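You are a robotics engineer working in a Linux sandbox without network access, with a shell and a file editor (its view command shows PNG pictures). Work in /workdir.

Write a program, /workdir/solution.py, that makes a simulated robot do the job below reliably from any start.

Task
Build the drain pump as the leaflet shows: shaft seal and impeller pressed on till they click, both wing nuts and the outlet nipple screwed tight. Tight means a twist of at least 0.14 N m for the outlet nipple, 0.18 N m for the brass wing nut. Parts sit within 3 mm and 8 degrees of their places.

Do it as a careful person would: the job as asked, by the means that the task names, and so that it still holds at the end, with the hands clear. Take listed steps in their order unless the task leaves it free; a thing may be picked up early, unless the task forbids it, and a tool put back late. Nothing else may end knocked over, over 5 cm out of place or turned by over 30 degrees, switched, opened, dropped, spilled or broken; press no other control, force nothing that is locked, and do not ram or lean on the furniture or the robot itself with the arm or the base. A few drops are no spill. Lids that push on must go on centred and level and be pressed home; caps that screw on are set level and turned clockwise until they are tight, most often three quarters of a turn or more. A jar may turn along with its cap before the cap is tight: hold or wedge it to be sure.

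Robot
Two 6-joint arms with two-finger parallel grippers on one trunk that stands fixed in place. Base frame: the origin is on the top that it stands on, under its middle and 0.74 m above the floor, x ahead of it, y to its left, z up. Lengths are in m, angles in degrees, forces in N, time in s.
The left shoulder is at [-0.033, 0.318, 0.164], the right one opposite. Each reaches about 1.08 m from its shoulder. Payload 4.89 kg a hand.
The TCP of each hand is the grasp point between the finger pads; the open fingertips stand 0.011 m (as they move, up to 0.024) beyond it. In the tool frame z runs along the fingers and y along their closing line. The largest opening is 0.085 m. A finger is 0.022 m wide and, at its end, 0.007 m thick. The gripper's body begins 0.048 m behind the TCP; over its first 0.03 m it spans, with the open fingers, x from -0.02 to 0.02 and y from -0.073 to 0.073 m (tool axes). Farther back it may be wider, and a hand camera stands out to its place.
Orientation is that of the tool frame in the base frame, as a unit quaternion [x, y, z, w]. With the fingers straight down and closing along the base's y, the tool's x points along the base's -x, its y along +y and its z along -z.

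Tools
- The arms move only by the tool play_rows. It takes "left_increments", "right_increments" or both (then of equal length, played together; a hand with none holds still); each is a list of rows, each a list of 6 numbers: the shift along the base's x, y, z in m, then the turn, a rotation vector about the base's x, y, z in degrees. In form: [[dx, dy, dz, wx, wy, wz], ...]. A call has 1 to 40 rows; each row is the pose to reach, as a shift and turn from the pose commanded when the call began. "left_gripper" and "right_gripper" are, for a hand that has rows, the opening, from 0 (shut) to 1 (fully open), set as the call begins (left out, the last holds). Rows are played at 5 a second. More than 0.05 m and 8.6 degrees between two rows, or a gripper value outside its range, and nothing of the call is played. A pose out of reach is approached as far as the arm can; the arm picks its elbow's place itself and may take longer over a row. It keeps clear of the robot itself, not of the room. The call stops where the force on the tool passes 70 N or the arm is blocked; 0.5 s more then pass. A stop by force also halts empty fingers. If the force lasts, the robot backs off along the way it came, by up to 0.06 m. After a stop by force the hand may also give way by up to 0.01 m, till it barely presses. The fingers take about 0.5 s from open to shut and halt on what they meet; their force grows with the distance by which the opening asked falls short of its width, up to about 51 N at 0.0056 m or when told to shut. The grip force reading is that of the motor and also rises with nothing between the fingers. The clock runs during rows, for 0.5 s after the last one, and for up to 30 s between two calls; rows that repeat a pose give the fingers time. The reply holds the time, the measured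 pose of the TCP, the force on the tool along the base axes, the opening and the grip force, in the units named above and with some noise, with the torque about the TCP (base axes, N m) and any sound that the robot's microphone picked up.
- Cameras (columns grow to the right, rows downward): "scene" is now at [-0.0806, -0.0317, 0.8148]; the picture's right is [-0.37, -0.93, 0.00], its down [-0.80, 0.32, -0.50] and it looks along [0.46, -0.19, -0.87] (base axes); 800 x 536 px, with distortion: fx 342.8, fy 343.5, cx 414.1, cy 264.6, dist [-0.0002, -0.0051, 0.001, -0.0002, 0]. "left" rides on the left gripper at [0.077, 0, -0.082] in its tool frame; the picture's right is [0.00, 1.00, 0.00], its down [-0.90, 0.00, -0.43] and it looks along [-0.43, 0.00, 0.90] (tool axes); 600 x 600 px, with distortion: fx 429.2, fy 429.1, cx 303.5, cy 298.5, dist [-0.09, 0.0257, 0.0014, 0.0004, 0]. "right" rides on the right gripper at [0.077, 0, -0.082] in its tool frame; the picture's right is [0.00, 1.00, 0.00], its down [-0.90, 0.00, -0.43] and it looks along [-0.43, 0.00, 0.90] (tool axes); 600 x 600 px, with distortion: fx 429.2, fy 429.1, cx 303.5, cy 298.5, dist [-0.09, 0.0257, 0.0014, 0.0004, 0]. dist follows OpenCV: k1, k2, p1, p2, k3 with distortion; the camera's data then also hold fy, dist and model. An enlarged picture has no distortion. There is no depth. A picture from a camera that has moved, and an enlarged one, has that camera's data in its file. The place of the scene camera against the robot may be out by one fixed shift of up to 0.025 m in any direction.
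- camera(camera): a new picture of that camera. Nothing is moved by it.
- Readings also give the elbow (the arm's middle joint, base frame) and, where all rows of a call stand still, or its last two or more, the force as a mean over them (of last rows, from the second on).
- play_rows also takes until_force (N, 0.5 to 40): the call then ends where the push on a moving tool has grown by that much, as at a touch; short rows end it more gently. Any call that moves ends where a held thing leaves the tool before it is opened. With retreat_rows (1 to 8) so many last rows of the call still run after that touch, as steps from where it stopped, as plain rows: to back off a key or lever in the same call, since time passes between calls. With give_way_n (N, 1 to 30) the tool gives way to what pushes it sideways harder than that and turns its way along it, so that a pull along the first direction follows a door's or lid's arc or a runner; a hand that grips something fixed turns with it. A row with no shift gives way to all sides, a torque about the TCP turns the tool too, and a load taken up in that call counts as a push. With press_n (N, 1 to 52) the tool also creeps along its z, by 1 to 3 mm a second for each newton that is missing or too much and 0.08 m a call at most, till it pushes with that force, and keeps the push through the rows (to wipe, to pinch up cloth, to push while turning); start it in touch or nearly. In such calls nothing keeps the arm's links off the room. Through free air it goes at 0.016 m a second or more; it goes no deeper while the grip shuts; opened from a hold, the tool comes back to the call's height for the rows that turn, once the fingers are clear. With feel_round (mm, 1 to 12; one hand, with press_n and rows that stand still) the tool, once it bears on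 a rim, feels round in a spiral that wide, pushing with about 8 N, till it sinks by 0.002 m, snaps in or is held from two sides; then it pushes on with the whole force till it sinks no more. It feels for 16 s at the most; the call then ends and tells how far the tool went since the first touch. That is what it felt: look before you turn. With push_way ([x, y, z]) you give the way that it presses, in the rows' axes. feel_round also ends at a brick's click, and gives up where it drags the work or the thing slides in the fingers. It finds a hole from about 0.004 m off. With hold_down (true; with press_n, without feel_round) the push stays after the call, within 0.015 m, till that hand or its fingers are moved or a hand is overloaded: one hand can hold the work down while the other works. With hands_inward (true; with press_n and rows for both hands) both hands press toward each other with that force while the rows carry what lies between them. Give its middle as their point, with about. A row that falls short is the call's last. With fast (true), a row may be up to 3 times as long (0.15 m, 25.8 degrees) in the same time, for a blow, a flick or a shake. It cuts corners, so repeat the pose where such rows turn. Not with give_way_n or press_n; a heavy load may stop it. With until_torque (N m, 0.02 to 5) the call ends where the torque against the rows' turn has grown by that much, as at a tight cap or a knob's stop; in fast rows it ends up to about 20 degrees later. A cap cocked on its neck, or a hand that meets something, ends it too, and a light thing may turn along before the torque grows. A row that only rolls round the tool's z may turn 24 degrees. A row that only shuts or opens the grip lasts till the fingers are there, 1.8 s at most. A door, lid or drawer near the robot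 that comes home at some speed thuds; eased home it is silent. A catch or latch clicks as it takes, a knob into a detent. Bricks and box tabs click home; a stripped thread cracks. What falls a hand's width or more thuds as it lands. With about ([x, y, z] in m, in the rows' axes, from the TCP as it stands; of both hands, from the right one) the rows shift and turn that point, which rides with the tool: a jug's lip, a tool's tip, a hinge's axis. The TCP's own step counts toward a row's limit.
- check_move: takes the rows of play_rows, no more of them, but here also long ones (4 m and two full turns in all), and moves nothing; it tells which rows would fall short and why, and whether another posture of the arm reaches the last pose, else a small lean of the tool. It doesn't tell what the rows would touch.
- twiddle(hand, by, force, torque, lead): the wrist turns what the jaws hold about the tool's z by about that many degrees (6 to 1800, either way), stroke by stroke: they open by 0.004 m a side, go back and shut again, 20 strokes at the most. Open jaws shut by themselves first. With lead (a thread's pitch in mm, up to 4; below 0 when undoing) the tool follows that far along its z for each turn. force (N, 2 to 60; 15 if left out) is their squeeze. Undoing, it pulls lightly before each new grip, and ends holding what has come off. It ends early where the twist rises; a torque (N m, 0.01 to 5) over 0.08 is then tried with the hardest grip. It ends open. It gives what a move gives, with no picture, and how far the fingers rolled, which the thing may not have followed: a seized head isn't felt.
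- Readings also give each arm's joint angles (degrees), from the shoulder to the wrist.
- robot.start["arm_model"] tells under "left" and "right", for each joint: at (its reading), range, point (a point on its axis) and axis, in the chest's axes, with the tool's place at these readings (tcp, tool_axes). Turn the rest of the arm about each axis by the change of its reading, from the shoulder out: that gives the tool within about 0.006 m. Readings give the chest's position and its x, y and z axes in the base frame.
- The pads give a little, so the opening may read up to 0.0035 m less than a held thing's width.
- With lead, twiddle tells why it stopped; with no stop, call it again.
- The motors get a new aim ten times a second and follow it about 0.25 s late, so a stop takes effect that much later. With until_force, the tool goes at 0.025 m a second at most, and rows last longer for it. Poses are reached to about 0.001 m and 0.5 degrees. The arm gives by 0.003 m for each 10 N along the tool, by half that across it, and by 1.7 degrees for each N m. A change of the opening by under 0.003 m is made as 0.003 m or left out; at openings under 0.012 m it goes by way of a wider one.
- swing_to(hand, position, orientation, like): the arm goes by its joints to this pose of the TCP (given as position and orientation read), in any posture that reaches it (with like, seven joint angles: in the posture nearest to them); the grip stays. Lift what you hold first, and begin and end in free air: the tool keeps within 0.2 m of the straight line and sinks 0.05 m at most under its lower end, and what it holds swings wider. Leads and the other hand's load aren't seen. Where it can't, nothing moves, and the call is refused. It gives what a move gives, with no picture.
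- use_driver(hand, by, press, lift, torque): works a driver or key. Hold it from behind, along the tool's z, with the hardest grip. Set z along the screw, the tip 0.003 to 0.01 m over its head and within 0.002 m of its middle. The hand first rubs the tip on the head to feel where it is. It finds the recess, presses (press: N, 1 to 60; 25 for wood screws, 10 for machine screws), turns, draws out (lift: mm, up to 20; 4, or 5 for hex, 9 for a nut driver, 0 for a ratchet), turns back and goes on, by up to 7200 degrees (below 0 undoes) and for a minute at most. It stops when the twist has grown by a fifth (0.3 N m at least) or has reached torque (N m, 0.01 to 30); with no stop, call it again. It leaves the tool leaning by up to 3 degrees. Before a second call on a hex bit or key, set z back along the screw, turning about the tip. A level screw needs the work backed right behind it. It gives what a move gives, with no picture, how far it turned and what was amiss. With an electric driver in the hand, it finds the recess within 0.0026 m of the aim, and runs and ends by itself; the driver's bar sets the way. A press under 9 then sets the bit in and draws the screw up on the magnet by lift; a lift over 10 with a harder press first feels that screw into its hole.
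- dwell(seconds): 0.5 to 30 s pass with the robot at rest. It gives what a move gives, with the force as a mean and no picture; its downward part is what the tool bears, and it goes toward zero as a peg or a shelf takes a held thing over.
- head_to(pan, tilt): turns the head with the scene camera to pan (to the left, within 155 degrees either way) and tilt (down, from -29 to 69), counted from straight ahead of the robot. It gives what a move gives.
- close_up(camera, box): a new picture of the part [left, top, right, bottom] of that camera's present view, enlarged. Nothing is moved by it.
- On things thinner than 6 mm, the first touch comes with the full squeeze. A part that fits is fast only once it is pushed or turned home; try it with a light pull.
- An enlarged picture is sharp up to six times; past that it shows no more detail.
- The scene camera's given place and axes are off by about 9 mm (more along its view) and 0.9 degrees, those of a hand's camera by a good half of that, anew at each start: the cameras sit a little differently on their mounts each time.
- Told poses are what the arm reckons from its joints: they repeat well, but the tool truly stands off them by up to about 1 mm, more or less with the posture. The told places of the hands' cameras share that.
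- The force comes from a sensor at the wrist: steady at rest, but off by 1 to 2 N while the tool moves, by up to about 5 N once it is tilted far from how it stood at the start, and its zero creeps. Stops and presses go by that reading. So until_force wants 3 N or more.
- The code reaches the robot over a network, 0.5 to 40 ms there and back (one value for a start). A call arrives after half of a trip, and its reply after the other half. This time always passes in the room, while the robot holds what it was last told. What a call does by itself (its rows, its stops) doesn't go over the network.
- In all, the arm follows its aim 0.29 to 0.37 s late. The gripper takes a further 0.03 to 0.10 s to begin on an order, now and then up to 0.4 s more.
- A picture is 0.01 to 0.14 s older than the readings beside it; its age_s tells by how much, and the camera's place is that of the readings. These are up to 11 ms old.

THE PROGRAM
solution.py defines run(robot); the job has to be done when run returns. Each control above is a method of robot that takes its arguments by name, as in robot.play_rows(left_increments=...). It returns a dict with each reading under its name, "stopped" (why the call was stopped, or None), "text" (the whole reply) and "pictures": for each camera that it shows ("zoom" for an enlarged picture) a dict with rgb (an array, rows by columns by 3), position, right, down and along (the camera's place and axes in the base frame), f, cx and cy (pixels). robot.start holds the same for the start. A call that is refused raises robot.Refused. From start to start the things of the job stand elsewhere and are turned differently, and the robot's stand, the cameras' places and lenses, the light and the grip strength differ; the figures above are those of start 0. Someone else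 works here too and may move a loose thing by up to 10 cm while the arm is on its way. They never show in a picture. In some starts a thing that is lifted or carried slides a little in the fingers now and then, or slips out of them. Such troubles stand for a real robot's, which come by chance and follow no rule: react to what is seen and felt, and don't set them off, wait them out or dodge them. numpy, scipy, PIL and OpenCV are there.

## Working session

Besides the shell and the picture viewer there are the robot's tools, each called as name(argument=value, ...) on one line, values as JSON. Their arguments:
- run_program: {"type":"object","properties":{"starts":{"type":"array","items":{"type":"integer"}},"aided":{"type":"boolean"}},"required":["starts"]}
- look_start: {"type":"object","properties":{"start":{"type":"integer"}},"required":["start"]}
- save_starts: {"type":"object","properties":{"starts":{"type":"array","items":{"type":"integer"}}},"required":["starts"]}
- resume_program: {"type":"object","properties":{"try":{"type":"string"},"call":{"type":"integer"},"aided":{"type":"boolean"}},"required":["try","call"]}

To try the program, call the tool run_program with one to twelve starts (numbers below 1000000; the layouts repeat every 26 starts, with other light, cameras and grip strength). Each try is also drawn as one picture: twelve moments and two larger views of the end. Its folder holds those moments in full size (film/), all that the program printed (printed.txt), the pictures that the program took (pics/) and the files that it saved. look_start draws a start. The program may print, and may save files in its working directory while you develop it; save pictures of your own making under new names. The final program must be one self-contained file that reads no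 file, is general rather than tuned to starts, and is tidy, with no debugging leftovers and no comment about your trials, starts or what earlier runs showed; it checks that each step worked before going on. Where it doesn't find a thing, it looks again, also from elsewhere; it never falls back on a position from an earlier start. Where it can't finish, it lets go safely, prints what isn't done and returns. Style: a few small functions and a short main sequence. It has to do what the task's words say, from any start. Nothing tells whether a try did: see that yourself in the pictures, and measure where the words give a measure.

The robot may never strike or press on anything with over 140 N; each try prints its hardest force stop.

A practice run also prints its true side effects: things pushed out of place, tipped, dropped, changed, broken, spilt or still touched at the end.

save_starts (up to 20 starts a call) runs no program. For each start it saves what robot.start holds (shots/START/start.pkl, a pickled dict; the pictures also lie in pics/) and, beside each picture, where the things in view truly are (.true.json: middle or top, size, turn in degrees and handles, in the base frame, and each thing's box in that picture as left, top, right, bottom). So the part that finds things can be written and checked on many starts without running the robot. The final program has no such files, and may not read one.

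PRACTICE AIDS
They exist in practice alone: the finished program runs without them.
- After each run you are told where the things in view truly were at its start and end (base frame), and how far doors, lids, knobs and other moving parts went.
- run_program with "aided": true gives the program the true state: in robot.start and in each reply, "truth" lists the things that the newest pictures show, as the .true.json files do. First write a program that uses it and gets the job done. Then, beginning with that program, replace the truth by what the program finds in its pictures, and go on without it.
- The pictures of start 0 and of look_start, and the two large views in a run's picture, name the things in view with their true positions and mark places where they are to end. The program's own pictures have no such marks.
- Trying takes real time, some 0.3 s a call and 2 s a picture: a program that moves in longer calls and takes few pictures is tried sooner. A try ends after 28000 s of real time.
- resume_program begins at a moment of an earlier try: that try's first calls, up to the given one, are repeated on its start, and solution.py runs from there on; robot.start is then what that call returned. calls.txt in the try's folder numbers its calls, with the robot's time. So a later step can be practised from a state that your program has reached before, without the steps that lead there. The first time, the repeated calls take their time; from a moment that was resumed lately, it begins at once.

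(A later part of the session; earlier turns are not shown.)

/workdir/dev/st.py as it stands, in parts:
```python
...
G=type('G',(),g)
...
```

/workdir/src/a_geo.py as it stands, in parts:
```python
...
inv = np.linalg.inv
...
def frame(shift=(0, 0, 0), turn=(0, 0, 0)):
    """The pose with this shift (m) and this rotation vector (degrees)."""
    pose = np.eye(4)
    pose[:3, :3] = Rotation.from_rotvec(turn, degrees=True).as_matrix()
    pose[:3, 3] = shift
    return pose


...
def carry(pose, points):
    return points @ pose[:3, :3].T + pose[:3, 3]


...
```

View /workdir/v/m.png

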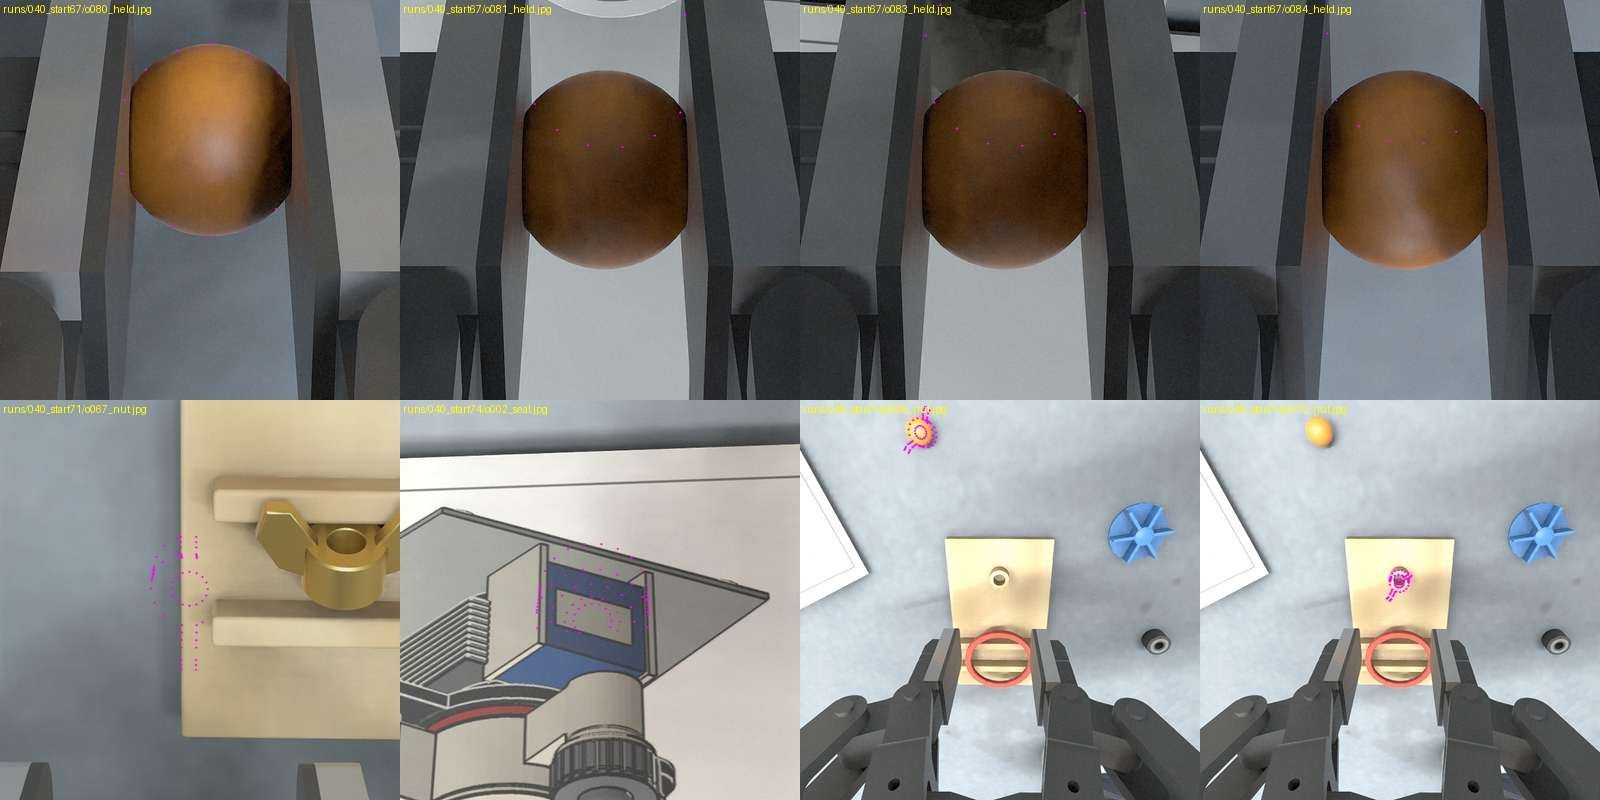

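```bash
cd /workdir && grep -h -A1 'press_hom.*F=\[.* \(2[0-9]\|3[0-9]\|[4-9][0-9]\)\.[0-9]* *\]' runs/0{30,34,35,36,40}_start*/log.txt | grep -v '^--' | awk '{print}' | grep -B1 -A1 'F=\[.* \([3-9][0-9]\)\.[0-9]* *\]\|limit' | cut -c1-150 | head -30; cat > /tmp/a.py <<'E'
import sys,re,glob,collections; sys.path.insert(0,'/workdir/dev')
from st import *
near=[]
for s in range(26):
    t=[t for t in L[s] if t['name']=='leaflet']
    T=G.frame((*t[0]['centre'][:2],0),(0,0,t[0]['yaw'])) if t else G.frame((-.181,.113,0),(0,0,90))
    for p in L[s]:
        if p['name']=='leaflet': continue
        q=G.carry(G.inv(T),np.array(p['centre']))
        if abs(q[0])<.25: near.append((round(q[1],3),round(q[0],2),s,p['name']))
print(sorted(near,reverse=True)[:8])
S=collections.defaultdict(list)
for f in sorted(glob.glob('/workdir/runs/0[34][560]_start*/log.txt')):
    if '030' in f: continue
    T=open(f).read().split('\n')
    for a,b in zip(T,T[1:]):
        m=re.match(r'   track (\w+) True .*share (\S+)',a)
        if m and 'reach_rou' in b and 'STEP' not in b: S[m[1],'low'].append(float(m[2]))
        elif m and b.startswith('   track '+m[1]): S[m[1],'over'].append(float(m[2]))
for k,v in sorted(S.items()): print(k,len(v),np.sort(v)[:8])
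E
python3 /tmp/a.py
```

```text
  r:press_hom #57 t=92 (337.3 -412.6 108.4 | 133.3 lean 0.0) w=8.4 g=0 F=[-5.9  2.7 23.5] T=[0.03 0.21 0.  ]  
  r:press_hom #58 t=94 (337.1 -412.2 107.5 | 133.3 lean 0.0) w=8.7 g=2 F=[-9.1  4.1 37.3] T=[0.04 0.26 0.02]  heard: snap
  r:press_hom #59 t=96 (337.0 -412.3 134.8 | 133.3 lean 0.1) w=8.4 g=0 F=[-0.2 -0.1 -0.5] T=[ 0.02 -0.03  0.  ]  
--
  r:press_hom #125 t=243 (312.3 -341.4 108.3 | -3.2 lean 0.5) w=9.7 g=0 F=[-7.9  0.8 27.3] T=[0.02 0.18 0.01]  
  r:press_hom #126 t=245 (311.8 -340.8 107.4 | -3.2 lean 0.3) w=7.2 g=12 F=[-8.9  3.1 37.8] T=[0.16 0.21 0.01]  heard: snap
  r:press_hom #127 t=246 (311.4 -341.8 111.5 | -3.2 lean 0.1) w=10.1 g=0 F=[0.1 0.4 0.3] T=[-0.09  0.02  0.01] stopped in row 3 (right hand): the held
--
  r:press_hom #130 t=184 (216.6 3.6 121.8 | -101.2 lean 0.1) w=9.6 g=2 F=[-3.2 -3.4 24.2] T=[0.03 0.04 0.  ]  
  r:press_hom #131 t=186 (216.5 3.0 120.6 | -101.2 lean 0.0) w=9.9 g=2 F=[-5.1 -7.3 39.7] T=[-0.03  0.19 -0.01]  heard: snap
  r:press_hom #132 t=187 (216.1 2.5 146.3 | -101.2 lean 0.3) w=8.9 g=0 F=[-0.6 -1.   0. ] T=[ 0.14 -0.08  0.  ]  
--
  r:press_hom #134 t=210 (230.9 121.3 121.7 | 69.0 lean 0.2) w=9.6 g=0 F=[-2.9 -4.7 24.2] T=[-0.34  0.12  0.02]  
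  r:press_hom #135 t=212 (230.6 120.6 120.8 | 69.0 lean 0.2) w=10.0 g=2 F=[-5.1 -9.2 39.1] T=[-0.38  0.19  0.03]  heard: snap
  r:press_hom #136 t=214 (230.6 120.8 144.8 | 69.0 lean 0.3) w=9.2 g=0 F=[-0.4  0.5 -0.7] T=[-0.08 -0.07 -0.02]  
  r:press_hom #60 t=94 (298.4 -251.5 108.4 | 88.9 lean 0.1) w=9.2 g=3 F=[-6.1 -1.4 24.4] T=[-0.03  0.28 -0.01]  
  r:press_hom #61 t=96 (298.4 -251.6 107.4 | 88.9 lean 0.3) w=9.5 g=4 F=[-9.6 -1.6 38.8] T=[-0.1   0.4  -0.02]  heard: snap
  r:press_hom #62 t=98 (298.5 -252.0 134.8 | 88.9 lean 0.0) w=8.5 g=0 F=[ 0.1 -0.2  0.1] T=[ 0.02  0.01 -0.02]  
  r:press_hom #113 t=160 (298.6 -251.7 121.7 | 109.0 lean 0.1) w=8.8 g=0 F=[-3.4  0.  24.5] T=[0.01 0.13 0.01]  
  r:press_hom #114 t=162 (298.4 -251.8 120.8 | 108.8 lean 0.2) w=9.2 g=2 F=[-6.1 -0.3 36. ] T=[-0.02  0.36  0.01]  heard: snap
  r:press_hom #115 t=164 (297.6 -252.3 147.7 | 108.8 lean 0.1) w=8.5 g=0 F=[-0.2 -0.4 -0.1] T=[ 0.05 -0.03  0.  ]  
--
  r:press_hom #142 t=260 (230.9 119.6 121.1 | -104.0 lean 0.2) w=10.0 g=1 F=[-3.4 -7.4 26.3] T=[-0.06  0.14  0.03]  
  r:press_hom #143 t=263 (230.8 119.3 120.0 | -104.0 lean 0.2) w=10.4 g=3 F=[ -4.9 -10.6  38.4] T=[-0.14  0.22  0.03]  heard: snap
  r:press_hom #144 t=264 (230.7 119.2 144.1 | -104.1 lean 0.2) w=9.2 g=0 F=[ 0.3 -0.8  0. ] T=[ 0.1   0.08 -0.03]  
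  r:press_hom #92 t=167 (311.7 -341.2 108.6 | -143.8 lean 0.2) w=9.1 g=2 F=[-7.7  1.  26.5] T=[-0.02  0.23  0.01]  
  r:press_hom #93 t=170 (311.8 -341.0 107.3 | -143.8 lean 0.1) w=9.1 g=3 F=[-8.5  1.3 36.2] T=[0.08 0.36 0.  ]  heard: snap
  r:press_hom #94 t=171 (311.1 -341.7 133.8 | -143.7 lean 0.3) w=8.4 g=0 F=[-0.2 -0.3 -0.4] T=[ 0.04 -0.03  0.  ]  
--
  r:press_hom #66 t=108 (216.7 3.9 108.4 | 118.7 lean 0.3) w=8.9 g=2 F=[-3.4 -7.  24.6] T=[0.03 0.16 0.01]  
[(np.float64(-0.126), np.float64(-0.23), 5, 'check ball'), (np.float64(-0.13), np.float64(-0.16), 6, 'check ball'), (np.float64(-0.146), np.float64(-0.08), 17, 'check ball'), (np.float64(-0.156), np.float64(-0.0), 0, 'check ball'), (np.float64(-0.157), np.float64(-0.24), 8, 'small parts board'), (np.float64(-0.159), np.float64(0.25), 12, 'outlet nipple'), (np.float64(-0.159), np.float64(-0.12), 24, 'check ball'), (np.float64(-0.161), np.float64(-0.16), 9, 'shaft seal')]
('ball', 'low') 41 [0.54 0.56 0.59 0.61 0.61 0.69 0.7  0.71]
('ball', 'over') 41 [0.88 0.94 1.   1.   1.   1.   1.   1.  ]
('housing', 'low') 40 [0.45 0.81 0.83 0.83 0.84 0.84 0.85 0.85]
('housing', 'over') 40 [0.85 0.85 0.85 0.86 0.86 0.86 0.87 0.87]
('impeller', 'low') 62 [0.54 0.57 0.57 0.58 0.58 0.59 0.59 0.59]
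('impeller', 'over') 63 [0.66 0.66 0.68 0.7  0.72 0.73 0.73 0.74]
('motor', 'low') 16 [0.89 0.9  0.9  0.9  0.9  0.91 0.91 0.91]
('motor', 'over') 16 [0.89 0.89 0.9  0.9  0.9  0.91 0.92 0.92]
('nipple', 'low') 123 [0.54 0.57 0.57 0.58 0.59 0.6  0.6  0.6 ]
('nipple', 'over') 37 [0.66 0.67 0.67 0.67 0.67 0.68 0.68 0.69]
('nut', 'low') 363 [0.42 0.44 0.48 0.5  0.61 0.62 0.62 0.63]
('nut', 'over') 97 [0.6  0.61 0.64 0.64 0.68 0.69 0.69 0.7 ]
('ring', 'low') 38 [0.66 0.66 0.68 0.69 0.7  0.7  0.71 0.71]
('ring', 'over') 38 [0.88 0.88 0.89 0.9  0.9  0.9  0.9  0.9 ]
('seal', 'low') 56 [0.47 0.49 0.56 0.58 0.64 0.65 0.65 0.67]
('seal', 'over') 57 [0.71 0.73 0.74 0.78 0.82 0.83 0.86 0.88]
```

```bash
cd /workdir && wc -l src/*.py && cat src/a_geo.py src/b_shapes.py src/c_see.py
```

```text
    93 src/a_geo.py
   212 src/b_shapes.py
   222 src/c_see.py
    79 src/d_kin.py
    97 src/e_arm.py
   287 src/f_plan.py
   140 src/g_find.py
   360 src/h_hand.py
   391 src/i_build.py
    22 src/x_dbg.py
    79 src/x_exp.py
    97 src/y.py
     3 src/z.py
  2082 total
"""Builds the drain pump from its leaflet: seal, impeller, ring, housing, wing nuts, ball, nipple."""
import contextlib
import copy
import itertools
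import re
from typing import NamedTuple

import cv2
import numpy as np
from scipy.linalg import block_diag
from scipy.ndimage import gaussian_filter1d
from scipy.optimize import least_squares
from scipy.sparse.csgraph import dijkstra
from scipy.spatial import ConvexHull
from scipy.spatial.distance import cdist
from scipy.spatial.transform import Rotation

MM = 0.001
UP = np.array([0.0, 0.0, 1.0])
inv = np.linalg.inv
norm = np.linalg.norm


class Trouble(Exception):
    """A step did not go as it should."""


# ---------------------------------------------------------------- poses (4 x 4 matrices)

def frame(shift=(0, 0, 0), turn=(0, 0, 0)):
    """The pose with this shift (m) and this rotation vector (degrees)."""
    pose = np.eye(4)
    pose[:3, :3] = Rotation.from_rotvec(turn, degrees=True).as_matrix()
    pose[:3, 3] = shift
    return pose


def rise(height):
    return frame((0, 0, height))


def spin(degrees):
    return frame(turn=(0, 0, degrees))


def carry(pose, points):
    return points @ pose[:3, :3].T + pose[:3, 3]


def heading(pose):
    return np.degrees(np.arctan2(pose[1, 0], pose[0, 0]))


def lean(pose):
    return np.degrees(np.arccos(np.clip(pose[2, 2], -1, 1)))


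def upright(pose):
    return frame(pose[:3, 3], (0, 0, heading(pose)))


def on_table(pose):
    return frame(pose[:3, 3] * (1, 1, 0), (0, 0, heading(pose)))


def apart(a, b):
    """The distance between two poses, seen from above."""
    return norm(a[:2, 3] - b[:2, 3])


def difference(start, goal):
    """The row (shift and rotation vector in base axes) that leads from one pose to others."""
    turn = Rotation.from_matrix(goal[..., :3, :3] @ start[:3, :3].T).as_rotvec(degrees=True)
    return np.concatenate([goal[..., :3, 3] - start[:3, 3], turn], -1)


def alike(pose, others, distance, degrees):
    step = difference(pose, others)
    return (norm(step[..., :3], axis=-1) < distance) & (norm(step[..., 3:], axis=-1) < degrees)


def displaced(pose, row):
    moved = frame(turn=row[3:]) @ pose
    moved[:3, 3] = pose[:3, 3] + row[:3]
    return moved


def dot(a, b):
    return (a * b).sum(-1)


DOWN = frame(turn=(180, 0, 0))

# ---------------------------------------------------------------- shapes of the things

def post(r, z0, z1, x=0, y=0):
    return x, y, 0, 0, r, z0, z1


def block(x0, x1, y0, y1, z0, z1):
    return (x0 + x1) / 2, (y0 + y1) / 2, (x1 - x0) / 2, (y1 - y0) / 2, 0, z0, z1


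def rim(r, z, x=0, y=0, arc=(0, 360)):
    """Points on a level circle, each with its tangent."""
    count = int(np.clip(2 * r, 16, 48) * (arc[1] - arc[0]) / 360)
    a = np.radians(np.linspace(*arc, count, endpoint=False))
    return np.c_[x + r * np.cos(a), y + r * np.sin(a), z + 0 * a, -np.sin(a), np.cos(a), 0 * a]


def line(*corners):
    """Points on a chain of straight edges, each with its tangent."""
    parts = []
    for a, b in zip(np.array(corners[:-1], float), np.array(corners[1:], float)):
        points = np.linspace(a, b, int(np.clip(norm(b - a) / 2, 3, 14)) + 2)[1:-1]
        parts.append(np.c_[points, 0 * points + (b - a) / norm(b - a)])
    return np.vstack(parts)


def rectangle(x0, x1, y0, y1, z):
    return line((x0, y0, z), (x1, y0, z), (x1, y1, z), (x0, y1, z), (x0, y0, z))


def on_panel(x, up):
    """A point of the leaflet's slanted sheet."""
    return x, 0.47 * up - 95, 0.89 * up


def hidden(solids, points, eye):
    """Which points have one of the upright solids between them and the eye."""
    x, y, half_x, half_y, r, z0, z1 = solids.T
    way, skin = ((eye - points) / norm(eye - points, axis=1, keepdims=True) + 1e-9)[:, None], 0.4 * MM
    offset = points[:, None] - np.c_[x, y, (z0 + z1) / 2]
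    half = np.c_[half_x + r, half_y + r, (z1 - z0) / 2] - skin
    ends = np.stack([(-half - offset) / way, (half - offset) / way])
    near, far = np.maximum(ends.min(0).max(2), 0), ends.max(0).min(2)
    way, offset = way[..., :2], offset[..., :2]
    middle = -dot(offset, way) / dot(way, way)
    chord = np.sqrt(np.maximum(middle ** 2 - (dot(offset, offset) - (r - skin) ** 2) / dot(way, way), 0))
    chord[:, r == 0] = np.inf
    return (np.minimum(far, middle + chord) > np.maximum(near, middle - chord)).any(1)


class Shape:
    """Edges, round walls and solids of a thing, or its radius as a ball, in mm from the middle of its foot."""

    def __init__(self, edges=(), walls=(), solids=(), ball=0):
        self.ball = ball * MM
        self.edges = np.vstack([np.zeros((0, 6)), *edges]) * [MM, MM, MM, 1, 1, 1]
        self.walls = np.reshape(walls, (-1, 7)) * MM
        self.solids = np.reshape(solids, (-1, 7)) * MM

    @property
    def radius(self):
        return norm(self.edges[:, :2], axis=1).max()

    @property
    def height(self):
        return self.solids[:, 6].max()

    def plus(self, other, place):
        """This shape with another one that stands on it, unturned, at a place."""
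        x, y, z = place
        both = Shape()
        both.edges = np.vstack([self.edges, other.edges + (x, y, z, 0, 0, 0)])
        both.walls = np.vstack([self.walls, other.walls + (x, y, 0, 0, 0, z, z)])
        both.solids = np.vstack([self.solids, other.solids + (x, y, 0, 0, 0, z, z)])
        return both

    def outline(self, eye):
        """The edge points and tangents that an eye at this place of the shape's frame sees."""
        if self.ball:
            axes = np.linalg.svd([eye - self.ball * UP])[2][[1, 2, 0]]
            return (self.edges[:, :3] - self.ball * UP) @ axes + self.ball * UP, self.edges[:, 3:] @ axes
        edges = [self.edges]
        for x, y, _, _, r, z0, z1 in self.walls:
            bearing = np.arctan2(eye[1] - y, eye[0] - x)
            spread = np.arccos(min(r / np.hypot(eye[0] - x, eye[1] - y), 1))
            for a in (bearing - spread, bearing + spread):
                edges.append([(x + r * np.cos(a), y + r * np.sin(a), z, 0, 0, 1) for z in np.linspace(z0, z1, 10)[1:-1]])
        edges = np.vstack(edges)
        edges = edges[~hidden(self.solids, edges[:, :3], eye)]
        return edges[:, :3], edges[:, 3:]


SIDES = (-1, 1)
STUD, OUTLET = 52.4, -56.5
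MOTOR = Shape(
    [rim(2.1, 93.7), rim(23.7, 74.2), rim(11.4, 74.2), rim(23.7, 65.4), rectangle(-70, 70, -55, 55, 6),
     line((32, -22, 49.4), (32, 45, 49.4), (-32, 45, 49.4), (-32, -22, 49.4))]
    + [rim(33.2, z, arc=arc) for z in (59.6, 65.4) for arc in ((20, 160), (200, 340))]
    + [rim(2, 111, s * STUD) for s in SIDES]
    + [rim(11, 65.4, s * STUD, arc=(90 - 90 * s - 90, 90 - 90 * s + 90)) for s in SIDES]
    + [line((s * 32, t * 11, 65.4), (s * STUD, t * 11, 65.4)) for s in SIDES for t in SIDES]
    + [line((s * 21.1, -24, 55.5), (s * 21.1, -52.4, 55.5), (s * 24.2, -52.4, 55.5), (s * 24.2, -24, 55.5))
       for s in SIDES],
    [post(2.95, 75, 93), post(2.9, 66, 99, -STUD), post(2.9, 66, 99, STUD)],
    [block(-70, 70, -55, 55, 0, 6), block(-32, 32, -22, 45, 6, 49.4), block(-24.2, 24.2, -52.4, -22, 6, 55.5),
     post(25, 49, 60), post(33.2, 59.6, 65.4), block(-62, 62, -11, 11, 59.6, 65.4), post(23.7, 65.4, 74.2),
     post(2.9, 74, 93.7), post(2.9, 65, 111, -STUD), post(2.9, 65, 111, STUD)])
SEAL = Shape([rim(10, 0.6), rim(10, 11.7), rim(7.42, 12.4), rim(4.85, 12.4), rim(3.38, 12)],
             [post(10, 0, 12)], [post(10, 0, 12)])
IMPELLER = Shape(
    [rim(21.2, 0), rim(21.2, 2.7), rim(6.55, 13.15)]
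    + [line(*carry(spin(a), np.array([(7, s * 1.2, 12.9), (20.9, s * 1.2, 12.9)])))
       for a in range(0, 360, 60) for s in SIDES],
    [], [post(21.2, 0, 2.7), post(6.55, 0, 13.15)])
RING = Shape([rim(r, z)[::2] for r in (24.2, 29.15) for z in (0.8, 4.4)], [],
             [post(2.5, 0, 4.4, x, y) for x, y in rim(26.7, 0)[::2, :2]])
HOUSING = Shape(
    [rim(29.4, 0), rim(29.4, 31.2), rim(15.1, 57.5), rim(10.85, 57.5),
     rim(12.5, 42, y=OUTLET), rim(9.05, 42, y=OUTLET), rim(16.2, 31.2, y=OUTLET)]
    + [rim(r, z, s * STUD) for r, z in ((8.15, 0), (8.15, 31.2), (3.3, 31.2)) for s in SIDES],
    [post(29.4, 2, 31), post(14.5, 32, 50), post(12.5, 4, 28, y=OUTLET)] + [post(8.15, 2, 31, s * STUD) for s in SIDES],
    [post(29.4, 0, 31.2), post(14.5, 31, 57.5), post(12.5, 0, 42, y=OUTLET), post(16.2, 29, 31.2, y=OUTLET),
     block(-46, 46, -1, 1, 0, 27.6), block(-10, 10, -47, -23, 2, 22)] + [post(8.15, 0, 31.2, s * STUD) for s in SIDES])
NUT = Shape(
    [rim(7.35, 0), rim(3.47, 10), rim(7.35, 10, arc=(20, 160)), rim(7.35, 10, arc=(200, 340))]
    + [line((s * 6, t * 1.4, 10), (s * 10.2, t * 1.4, 18.1), (s * 14.2, t * 1.4, 18.1)) for s in SIDES for t in SIDES],
    [post(7.35, 0, 10)], [post(7.35, 0, 10), block(-15.5, -8.5, -1.4, 1.4, 6, 17), block(8.5, 15.5, -1.4, 1.4, 6, 17)])
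BALL = Shape([rim(8, 8)], [], [post(8, 0, 16)], ball=8)
NIPPLE = Shape([rim(16.9, 0), rim(16.8, 13.8), rim(8.19, 39.9), rim(5.94, 39.9)],
               [post(17, 0, 13.8), post(9.3, 17, 35)], [post(16.8, 0, 13.8), post(8.5, 13, 39.5)])
FINISHED = Shape(solids=[post(15.1, 0, 129), post(9.3, 0, 143, y=OUTLET)]
                 + [post(15.5, 0, 121, s * STUD) for s in SIDES]).plus(MOTOR, (0, 0, 0))
BOARD = Shape([rectangle(-110, 30, -40, 40, 9), rim(7.5, 17), rim(4, 17)], [],
              [block(-110, 30, -40, 40, 0, 9), block(-86, -54, -34, 34, 9, 19), post(7.5, 9, 17)])
LEAFLET = Shape(
    [line(on_panel(-x, b), on_panel(x, b)) for x, b in ((210, 0), (203, 94), (203, 182), (203, 268), (210, 297))]
    + [line(on_panel(x, a), on_panel(x, b))
       for x, a, b in ((-210, 0, 297), (-101, 94, 268), (0, 7, 268), (101, 94, 268), (210, 0, 297))],
    [], [block(-210, 210, on_panel(0, b + 33)[1] - 1, 47 if b else 97, 0.89 * b, 0.89 * (b + 33)) for b in range(0, 297, 33)])
PRINT = np.array([[mark == '.' for mark in row] for row in reversed("""
............................
###########.................
............#......#........
......#.....##.....#........
.......................#....
..###....##.....##.....##...
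.####..####...........###...
..###...#####.####..........
........#####...#..#........
.....##............##.....#.
..##............#......#....
..##.....##.....##.....##...
..###....##.....##.....##...
..###....##......###...##...
.................###........
.....##...........#####.....
.....####.........#####.....
.....####.........#####.....
....#####.........#####.....
....######........#####.....""".split())], np.float32)


class Kind(NamedTuple):
    """period: the turn that leaves it as it was (0: round). circles: radius and height (mm) of edges round its axis.
    skin: such a circle on it, where the logarithms of red over green and green over blue lie within tint.
    grain: the pixel (mm) of the search for it. needs: the least score of a match. floor: its usual height."""
    name: str
    shape: Shape
    period: int
    circles: tuple
    skin: tuple
    tint: tuple
    grain: float
    needs: float
    floor: float = 0.0
    count: int = 1


GREY = (-0.25, 0.25, -0.25, 0.25)
KINDS = {kind.name: kind for kind in (
    Kind('leaflet', LEAFLET, 360, (), (), GREY, 6, 0),
    Kind('board', BOARD, 360, ((7.5, 17), (4, 17)), (20, 9), (0.05, 0.5, 0.1, 0.8), 1.5, 0.52),
    Kind('motor', MOTOR, 360, ((11.4, 74), (23.7, 74), (33.2, 63)), (18, 74), GREY, 2, 0.44),
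    Kind('housing', HOUSING, 360, ((10.9, 57), (15.1, 57), (29.4, 31)), (24, 31), GREY, 2, 0.5),
    Kind('impeller', IMPELLER, 60, ((21.2, 2),), (14, 5), (-1.5, -0.15, -1.5, -0.15), 2, 0.45),
    Kind('ring', RING, 0, ((24.3, 2.5), (29.3, 2.5)), (26.8, 4), (0.4, 2, -0.3, 0.5), 2, 0.45, floor=0.019),
    Kind('nipple', NIPPLE, 0, ((5.9, 40), (16.8, 10)), (13, 14), GREY, 1.5, 0.5),
    Kind('ball', BALL, 0, ((8, 8),), (3, 8), (0.3, 1.5, 0.4, 2.5), 2, 0.62),
    Kind('nut', NUT, 180, ((3.5, 10), (7.5, 8)), (7, 8), (-0.05, 0.45, 0.2, 1.8), 1.5, 0.45, count=2),
    Kind('seal', SEAL, 0, ((4.5, 12), (7.6, 12), (10.3, 9)), (7, 12), GREY, 1.2, 0.52))}


class Thing:
    """A thing at a pose that may be off by doubt (m); score tells how well it matched a picture."""

    def __init__(self, kind, pose, doubt=0.0, score=0.0):
        self.kind, self.name, self.shape = kind, kind.name, kind.shape
        self.pose, self.doubt, self.score = pose, doubt, score

    @property
    def middle(self):
        return carry(self.pose, UP * self.shape.edges[:, 2].mean())

    @property
    def balls(self):
        """Points on its edges, as balls without size."""
        return np.pad(carry(self.pose, self.shape.edges[::4, :3]), ((0, 0), (0, 1)))

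    def at(self, pose):
        twin = copy.copy(self)
        twin.pose = pose
        return twin
# ---------------------------------------------------------------- measuring in pictures

def fingertips(width):
    """How far the fingertips stand beyond the TCP at this opening."""
    return min(np.sqrt(0.0571 ** 2 - (width / 2 - 0.005) ** 2) - 0.032, 0.024)


def shaded(balls, points, eye):
    """Which points have one of the balls between them and the eye."""
    rays, centres = points - eye, balls[:, :3] - eye
    lengths, onto = dot(rays, rays)[:, None], rays @ centres.T
    part = np.clip(onto / lengths, 0.1, 1)
    return (dot(centres, centres) - 2 * part * onto + part ** 2 * lengths < balls[:, 3] ** 2).any(1)


class View:
    """An undistorted picture; mount is the small error of its camera's told place (a row)."""

    def __init__(self, picture, mount, balls=np.zeros((0, 4)), tool=None, width=0.0):
        self.rgb, self.f = picture['rgb'], picture['f']
        self.centre = np.array([picture['cx'], picture['cy']])
        axes = np.transpose([picture['right'], picture['down'], picture['along']])
        self.told = frame(picture['position'], Rotation.from_matrix(axes).as_rotvec(degrees=True))
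        self.mount, self.balls, self.tool, self.width, self.screens = mount, balls, tool, width, []
        self.fields = {}
        self.tones = np.sqrt(cv2.GaussianBlur(self.rgb.astype(np.float32), (0, 0), 1.0) + 4)

    @property
    def camera(self):
        return self.told @ frame(self.mount[:3], self.mount[3:])

    def project(self, points):
        local = carry(inv(self.camera), points)
        return self.f * local[..., :2] / np.maximum(local[..., 2:], MM) + self.centre

    def shows(self, points):
        """Which points lie in the picture and not behind the robot or one of the screening things."""
        pixels, eye = self.project(points), self.camera[:3, 3]
        inside = ((pixels > 4) & (pixels < np.array(self.rgb.shape[1::-1]) - 5)).all(1)
        inside &= ~shaded(self.balls, points, eye)
        for thing in self.screens:
            inside &= ~hidden(thing.shape.solids, carry(inv(thing.pose), points), carry(inv(thing.pose), eye))
        if self.tool is None:
            return inside
        gap, tip = self.width / 2 / MM - 1, fingertips(self.width) / MM + 2
        fingers = [block(-x, x, *sorted((s * gap, s * (gap + thick))), -80, tip - back)
                   for x, thick, back in ((13, 11, 0), (15, 22, 22), (21, 45, 40)) for s in SIDES]
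        to_tool = inv(self.tool)
        return inside & ~hidden(np.array(fingers) * MM, carry(to_tool, points), (to_tool @ self.camera)[:3, 3])

    def colours(self, points):
        return cv2.remap(self.tones, self.project(points).astype(np.float32), None, cv2.INTER_LINEAR,
                         borderMode=cv2.BORDER_REPLICATE)

    def directions(self, blur):
        if blur not in self.fields:
            self.fields[blur] = directions(self.tones, blur)
        return self.fields[blur]

    def outline(self, thing):
        """A thing's visible edge points: in its own frame, as pixels, and their normals in the picture."""
        points, tangents = thing.shape.outline((inv(thing.pose) @ self.camera)[:3, 3])
        shown = self.shows(carry(thing.pose, points))
        points, tangents = points[shown], tangents[shown]
        pixels = self.project(carry(thing.pose, points))
        along = self.project(carry(thing.pose, points + 0.1 * MM * tangents)) - pixels
        return points, pixels, along[:, ::-1] * (1, -1) / (norm(along, axis=1, keepdims=True) + 1e-9)

    def edges_near(self, pixels, normals, reach):
        """For each pixel, how far along its normal the likeliest edge lies, and how strong that is."""
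        steps = np.linspace(-reach, reach, 41)
        step, profile = steps[1] - steps[0], 0
        for aside in (-2, 0, 2):
            at = (pixels + aside * normals[:, ::-1] * (1, -1))[:, None] + steps[:, None] * normals[:, None]
            profile += cv2.remap(self.tones, at.astype(np.float32), None, cv2.INTER_CUBIC,
                                 borderMode=cv2.BORDER_REPLICATE) / 3
        slope = norm(gaussian_filter1d(profile, max(0.7, 0.7 / step), axis=1, order=1, mode='nearest'), axis=2) / step
        peaks = (slope[:, 1:-1] >= slope[:, :-2]) & (slope[:, 1:-1] > slope[:, 2:])
        best = (peaks * np.sqrt(slope[:, 1:-1]) * np.exp(-(steps[1:-1] / reach) ** 2)).argmax(1)
        rows = np.arange(len(best))
        a, b, c = (slope[rows, best + k] for k in range(3))
        between = np.clip(0.5 * (a - c) / np.minimum(a - 2 * b + c, -1e-9), -1, 1)
        return steps[best + 1] + step * between, b * peaks[rows, best]


def edge_equations(view, thing, reach):
    """How far (m) the picture's edges lie from the model's, and how that changes with its pose and the mount."""
    points, pixels, normals = view.outline(thing)
    if len(points) < 8:
        return np.zeros(0), np.zeros((0, 12)), np.zeros(0), 1.0
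    camera, world = view.camera, carry(thing.pose, points)
    local = carry(inv(camera), world)
    pixel = local[:, 2].mean() / view.f
    offsets, strength = view.edges_near(pixels, normals, max(reach / pixel, 2.5))
    across = np.c_[normals, -dot(normals, local[:, :2]) / local[:, 2]] * (local[:, 2].mean() / local[:, 2:])
    in_base = across @ camera[:3, :3].T
    slopes = np.c_[in_base, np.radians(np.cross(world - thing.pose[:3, 3], in_base)),
                   -across, -np.radians(np.cross(local, across))]
    return offsets * pixel, slopes, np.clip(strength / 0.4, 0, 1) * (strength > 0.08), pixel


STANDING = (0.02, 0.02, 0, 0, 0, 20)
FIXED = (0,) * 6


def fit(views, thing, reaches, freedom=STANDING, mount_freedom=FIXED, axes=np.eye(3)):
    """Moves a thing (and the views' mount) till its edges match the pictures; gives the share that do.

    freedom is how far it is likely to be off, in shifts and turns along the axes."""
    spread = block_diag(axes * freedom[:3], axes * freedom[3:], np.diag(mount_freedom))
    moved = np.zeros(12)
    for reach in np.array(reaches) * MM:
        equations = [edge_equations(view, thing, reach) for view in views]
        gaps, slopes, weights = (np.concatenate(part) for part in list(zip(*equations))[:3])
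        if len(gaps) == 0:
            return 0.0
        scale = max(reach / 3, 0.8 * max(e[3] for e in equations))
        slopes, step = slopes @ spread, np.zeros(12)
        for _ in range(10):
            trust = (weights / (1 + ((gaps - slopes @ step) / scale) ** 2)) ** 2 / (3 * scale) ** 2
            step = np.linalg.solve(slopes.T * trust @ slopes + np.eye(12), slopes.T * trust @ gaps - moved)
        moved += step
        thing.pose = displaced(thing.pose, (spread @ step)[:6])
        views[0].mount += (spread @ step)[6:]
        hits = weights * (abs(gaps - slopes @ step) < 1.5 * scale)
    by_view = np.split(hits, np.cumsum([len(e[0]) for e in equations]))
    return np.prod([part.mean() ** (len(part) / len(hits)) for part in by_view if len(part)])


def directions(tones, blur):
    """The edge direction at each pixel as a doubled angle, of length up to 1."""
    tones = cv2.GaussianBlur(tones, (0, 0), blur)
    slope = cv2.Sobel(tones, cv2.CV_32F, 1, 0) + 1j * cv2.Sobel(tones, cv2.CV_32F, 0, 1)
    return (slope ** 2).sum(2) / ((abs(slope) ** 2).sum(2) + 4 / blur ** 2)


def slide(view, thing, reach, turns=(0,), blur=2.0):
    """Shifts a thing over the table, by up to reach, and turns it to where its outline fits the picture best."""
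    field, start, best = view.directions(blur), thing.pose, 0.0
    step = 1.25 * blur * norm(thing.middle - view.camera[:3, 3]) / view.f
    grid = np.arange(-int(reach / step), int(reach / step) + 1) * step
    shifts = np.array(list(itertools.product(grid, grid, [0])))
    moves = view.project(thing.middle + shifts) - view.project(thing.middle)
    for turn in turns:
        trial = thing.at(start @ spin(turn))
        _, pixels, normals = view.outline(trial)
        if len(pixels) < 12:
            continue
        at = np.clip(pixels[::2] + moves[:, None] + 0.5, 0, np.array(field.shape[::-1]) - 1).astype(int)
        scores = (field[at[..., 1], at[..., 0]] @ (normals[::2] @ (1, -1j)) ** 2).real / at.shape[1]
        if scores.max() > best:
            best, thing.pose = scores.max(), frame(shifts[scores.argmax()]) @ trial.pose
    return best


def circle_map(view, kind, ground):
    """How well the circles round a kind's axis match the picture, for each place on a grid of the table."""
    score = 0
    for radius, height in kind.circles:
        field = directions(view.colours(ground + UP * (height * MM + kind.floor)), 0.9)
        span = np.arange(-int(radius / kind.grain) - 1, int(radius / kind.grain) + 2)
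        offset = span + 1j * span[:, None]
        weight = np.maximum(1 - abs(abs(offset) - radius / kind.grain), 0)
        kernel = weight / weight.sum() * np.exp(2j * np.angle(offset))
        score += cv2.filter2D(field.real, -1, kernel.real) + cv2.filter2D(field.imag, -1, kernel.imag)
    return score / len(kind.circles)


def print_map(view, light, pose, ground):
    """How well the leaflet's print matches the picture, for each place on a grid in the axes of a pose."""
    match = power = 0
    for row, pattern in enumerate(PRINT - PRINT.mean()):
        pixels = view.project(carry(pose, ground + np.array(on_panel(7, 15 * row + 7)) * MM))
        seen = cv2.remap(light, pixels.astype(np.float32), None, cv2.INTER_LINEAR)
        match += cv2.filter2D(seen, -1, pattern[None])
        power += cv2.filter2D(seen ** 2, -1, 1 + 0 * pattern[None])
    return match / np.sqrt(PRINT.size * PRINT.var() * (power + 0.3 * PRINT.size))


def leaflet_in(view, guess=None):
    """The leaflet where its print matches a picture best, anywhere or near a guess; None if it doesn't."""
    start, reach, turns = (guess.pose, 6, range(-8, 9, 2)) if guess else (frame(), 45, range(0, 360, 5))
    grain = 0.015 * view.f / norm(start[:3, 3] + 0.13 * UP - view.camera[:3, 3])
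    light = view.tones.min(2)
    light = np.clip(cv2.GaussianBlur(light, (0, 0), 0.3 * grain) - cv2.GaussianBlur(light, (0, 0), 2 * grain), -2, 2)
    ground = np.dstack(np.meshgrid(np.arange(-reach - 14, reach + 15), np.arange(-reach, reach + 1), [0])) * 0.015
    scores = np.array([print_map(view, light, start @ spin(turn), ground)[:, 14:-14] for turn in turns])
    turn, *place = np.unravel_index(scores.argmax(), scores.shape)
    leaflet = Thing(KINDS['leaflet'], start @ spin(turns[turn]) @ frame(ground[:, 14:][tuple(place)]), score=scores.max())
    return leaflet if leaflet.score > 0.22 and fit([view], leaflet, (10, 8, 6, 4, 4), (0.02, 0.02, 0, 0, 0, 5)) > 0.3 else None


def tinted(view, thing):
    """Whether the picture has the thing's colour at its place."""
    radius, height = thing.kind.skin
    spots = np.array([rim(8, 0)[:, :3] * part * radius / 8 + height * UP for part in (0.8, 1, 1.2)]) * MM
    tints = -2 * np.diff(np.log(view.colours(carry(thing.pose, spots))))
    low, high = np.reshape(thing.kind.tint, (2, 2)).T
    return ((low < tints) & (tints < high)).all(2).mean() > (0.7 if thing.kind.tint is GREY else 0.25)


def matches(view, thing, reach, turns=None):
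    """Fits a thing that lies within reach, at any turn if none are given; tells whether it is there."""
    kind, pixel = thing.kind, norm(thing.middle - view.camera[:3, 3]) / view.f
    if turns is None:
        turns = np.arange(0, kind.period or 1, min(np.degrees(4 * kind.grain * MM / thing.shape.radius), 10))
    slide(view, thing, reach, turns, blur=max(round(kind.grain * MM / pixel), 1.5))
    share = fit([view], thing, np.array([2, 1.4, 1, 1]) * kind.grain)
    shown = view.shows(carry(thing.pose, thing.shape.edges[:, :3])).mean()
    thing.score = np.sqrt(share * slide(view, thing, 0, blur=1.5) * min(shown / 0.8, 1))
    return thing.score > kind.needs and tinted(view, thing)


def sightings(view, kind, area):
    """The things of a kind that a picture shows within an area of the table (two corners)."""
    ground = np.dstack(np.meshgrid(*(np.arange(low, high, kind.grain * MM) for low, high in np.transpose(area)), [0]))
    scores = circle_map(view, kind, ground)
    peaks = (scores == cv2.dilate(scores, np.ones((9, 9)))) & (scores > 0.3)
    things = [Thing(kind, frame(place + UP * kind.floor)) for place in ground[peaks][np.argsort(-scores[peaks])[:150]]]
    things = itertools.compress(things, view.shows(np.reshape([thing.middle for thing in things], (-1, 3))))
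    things = itertools.islice((thing for thing in things if tinted(view, thing)), 2 + 2 * kind.count)
    return sorted((thing for thing in things if matches(view, thing, 2 * kind.grain * MM)), key=lambda thing: -thing.score)
```

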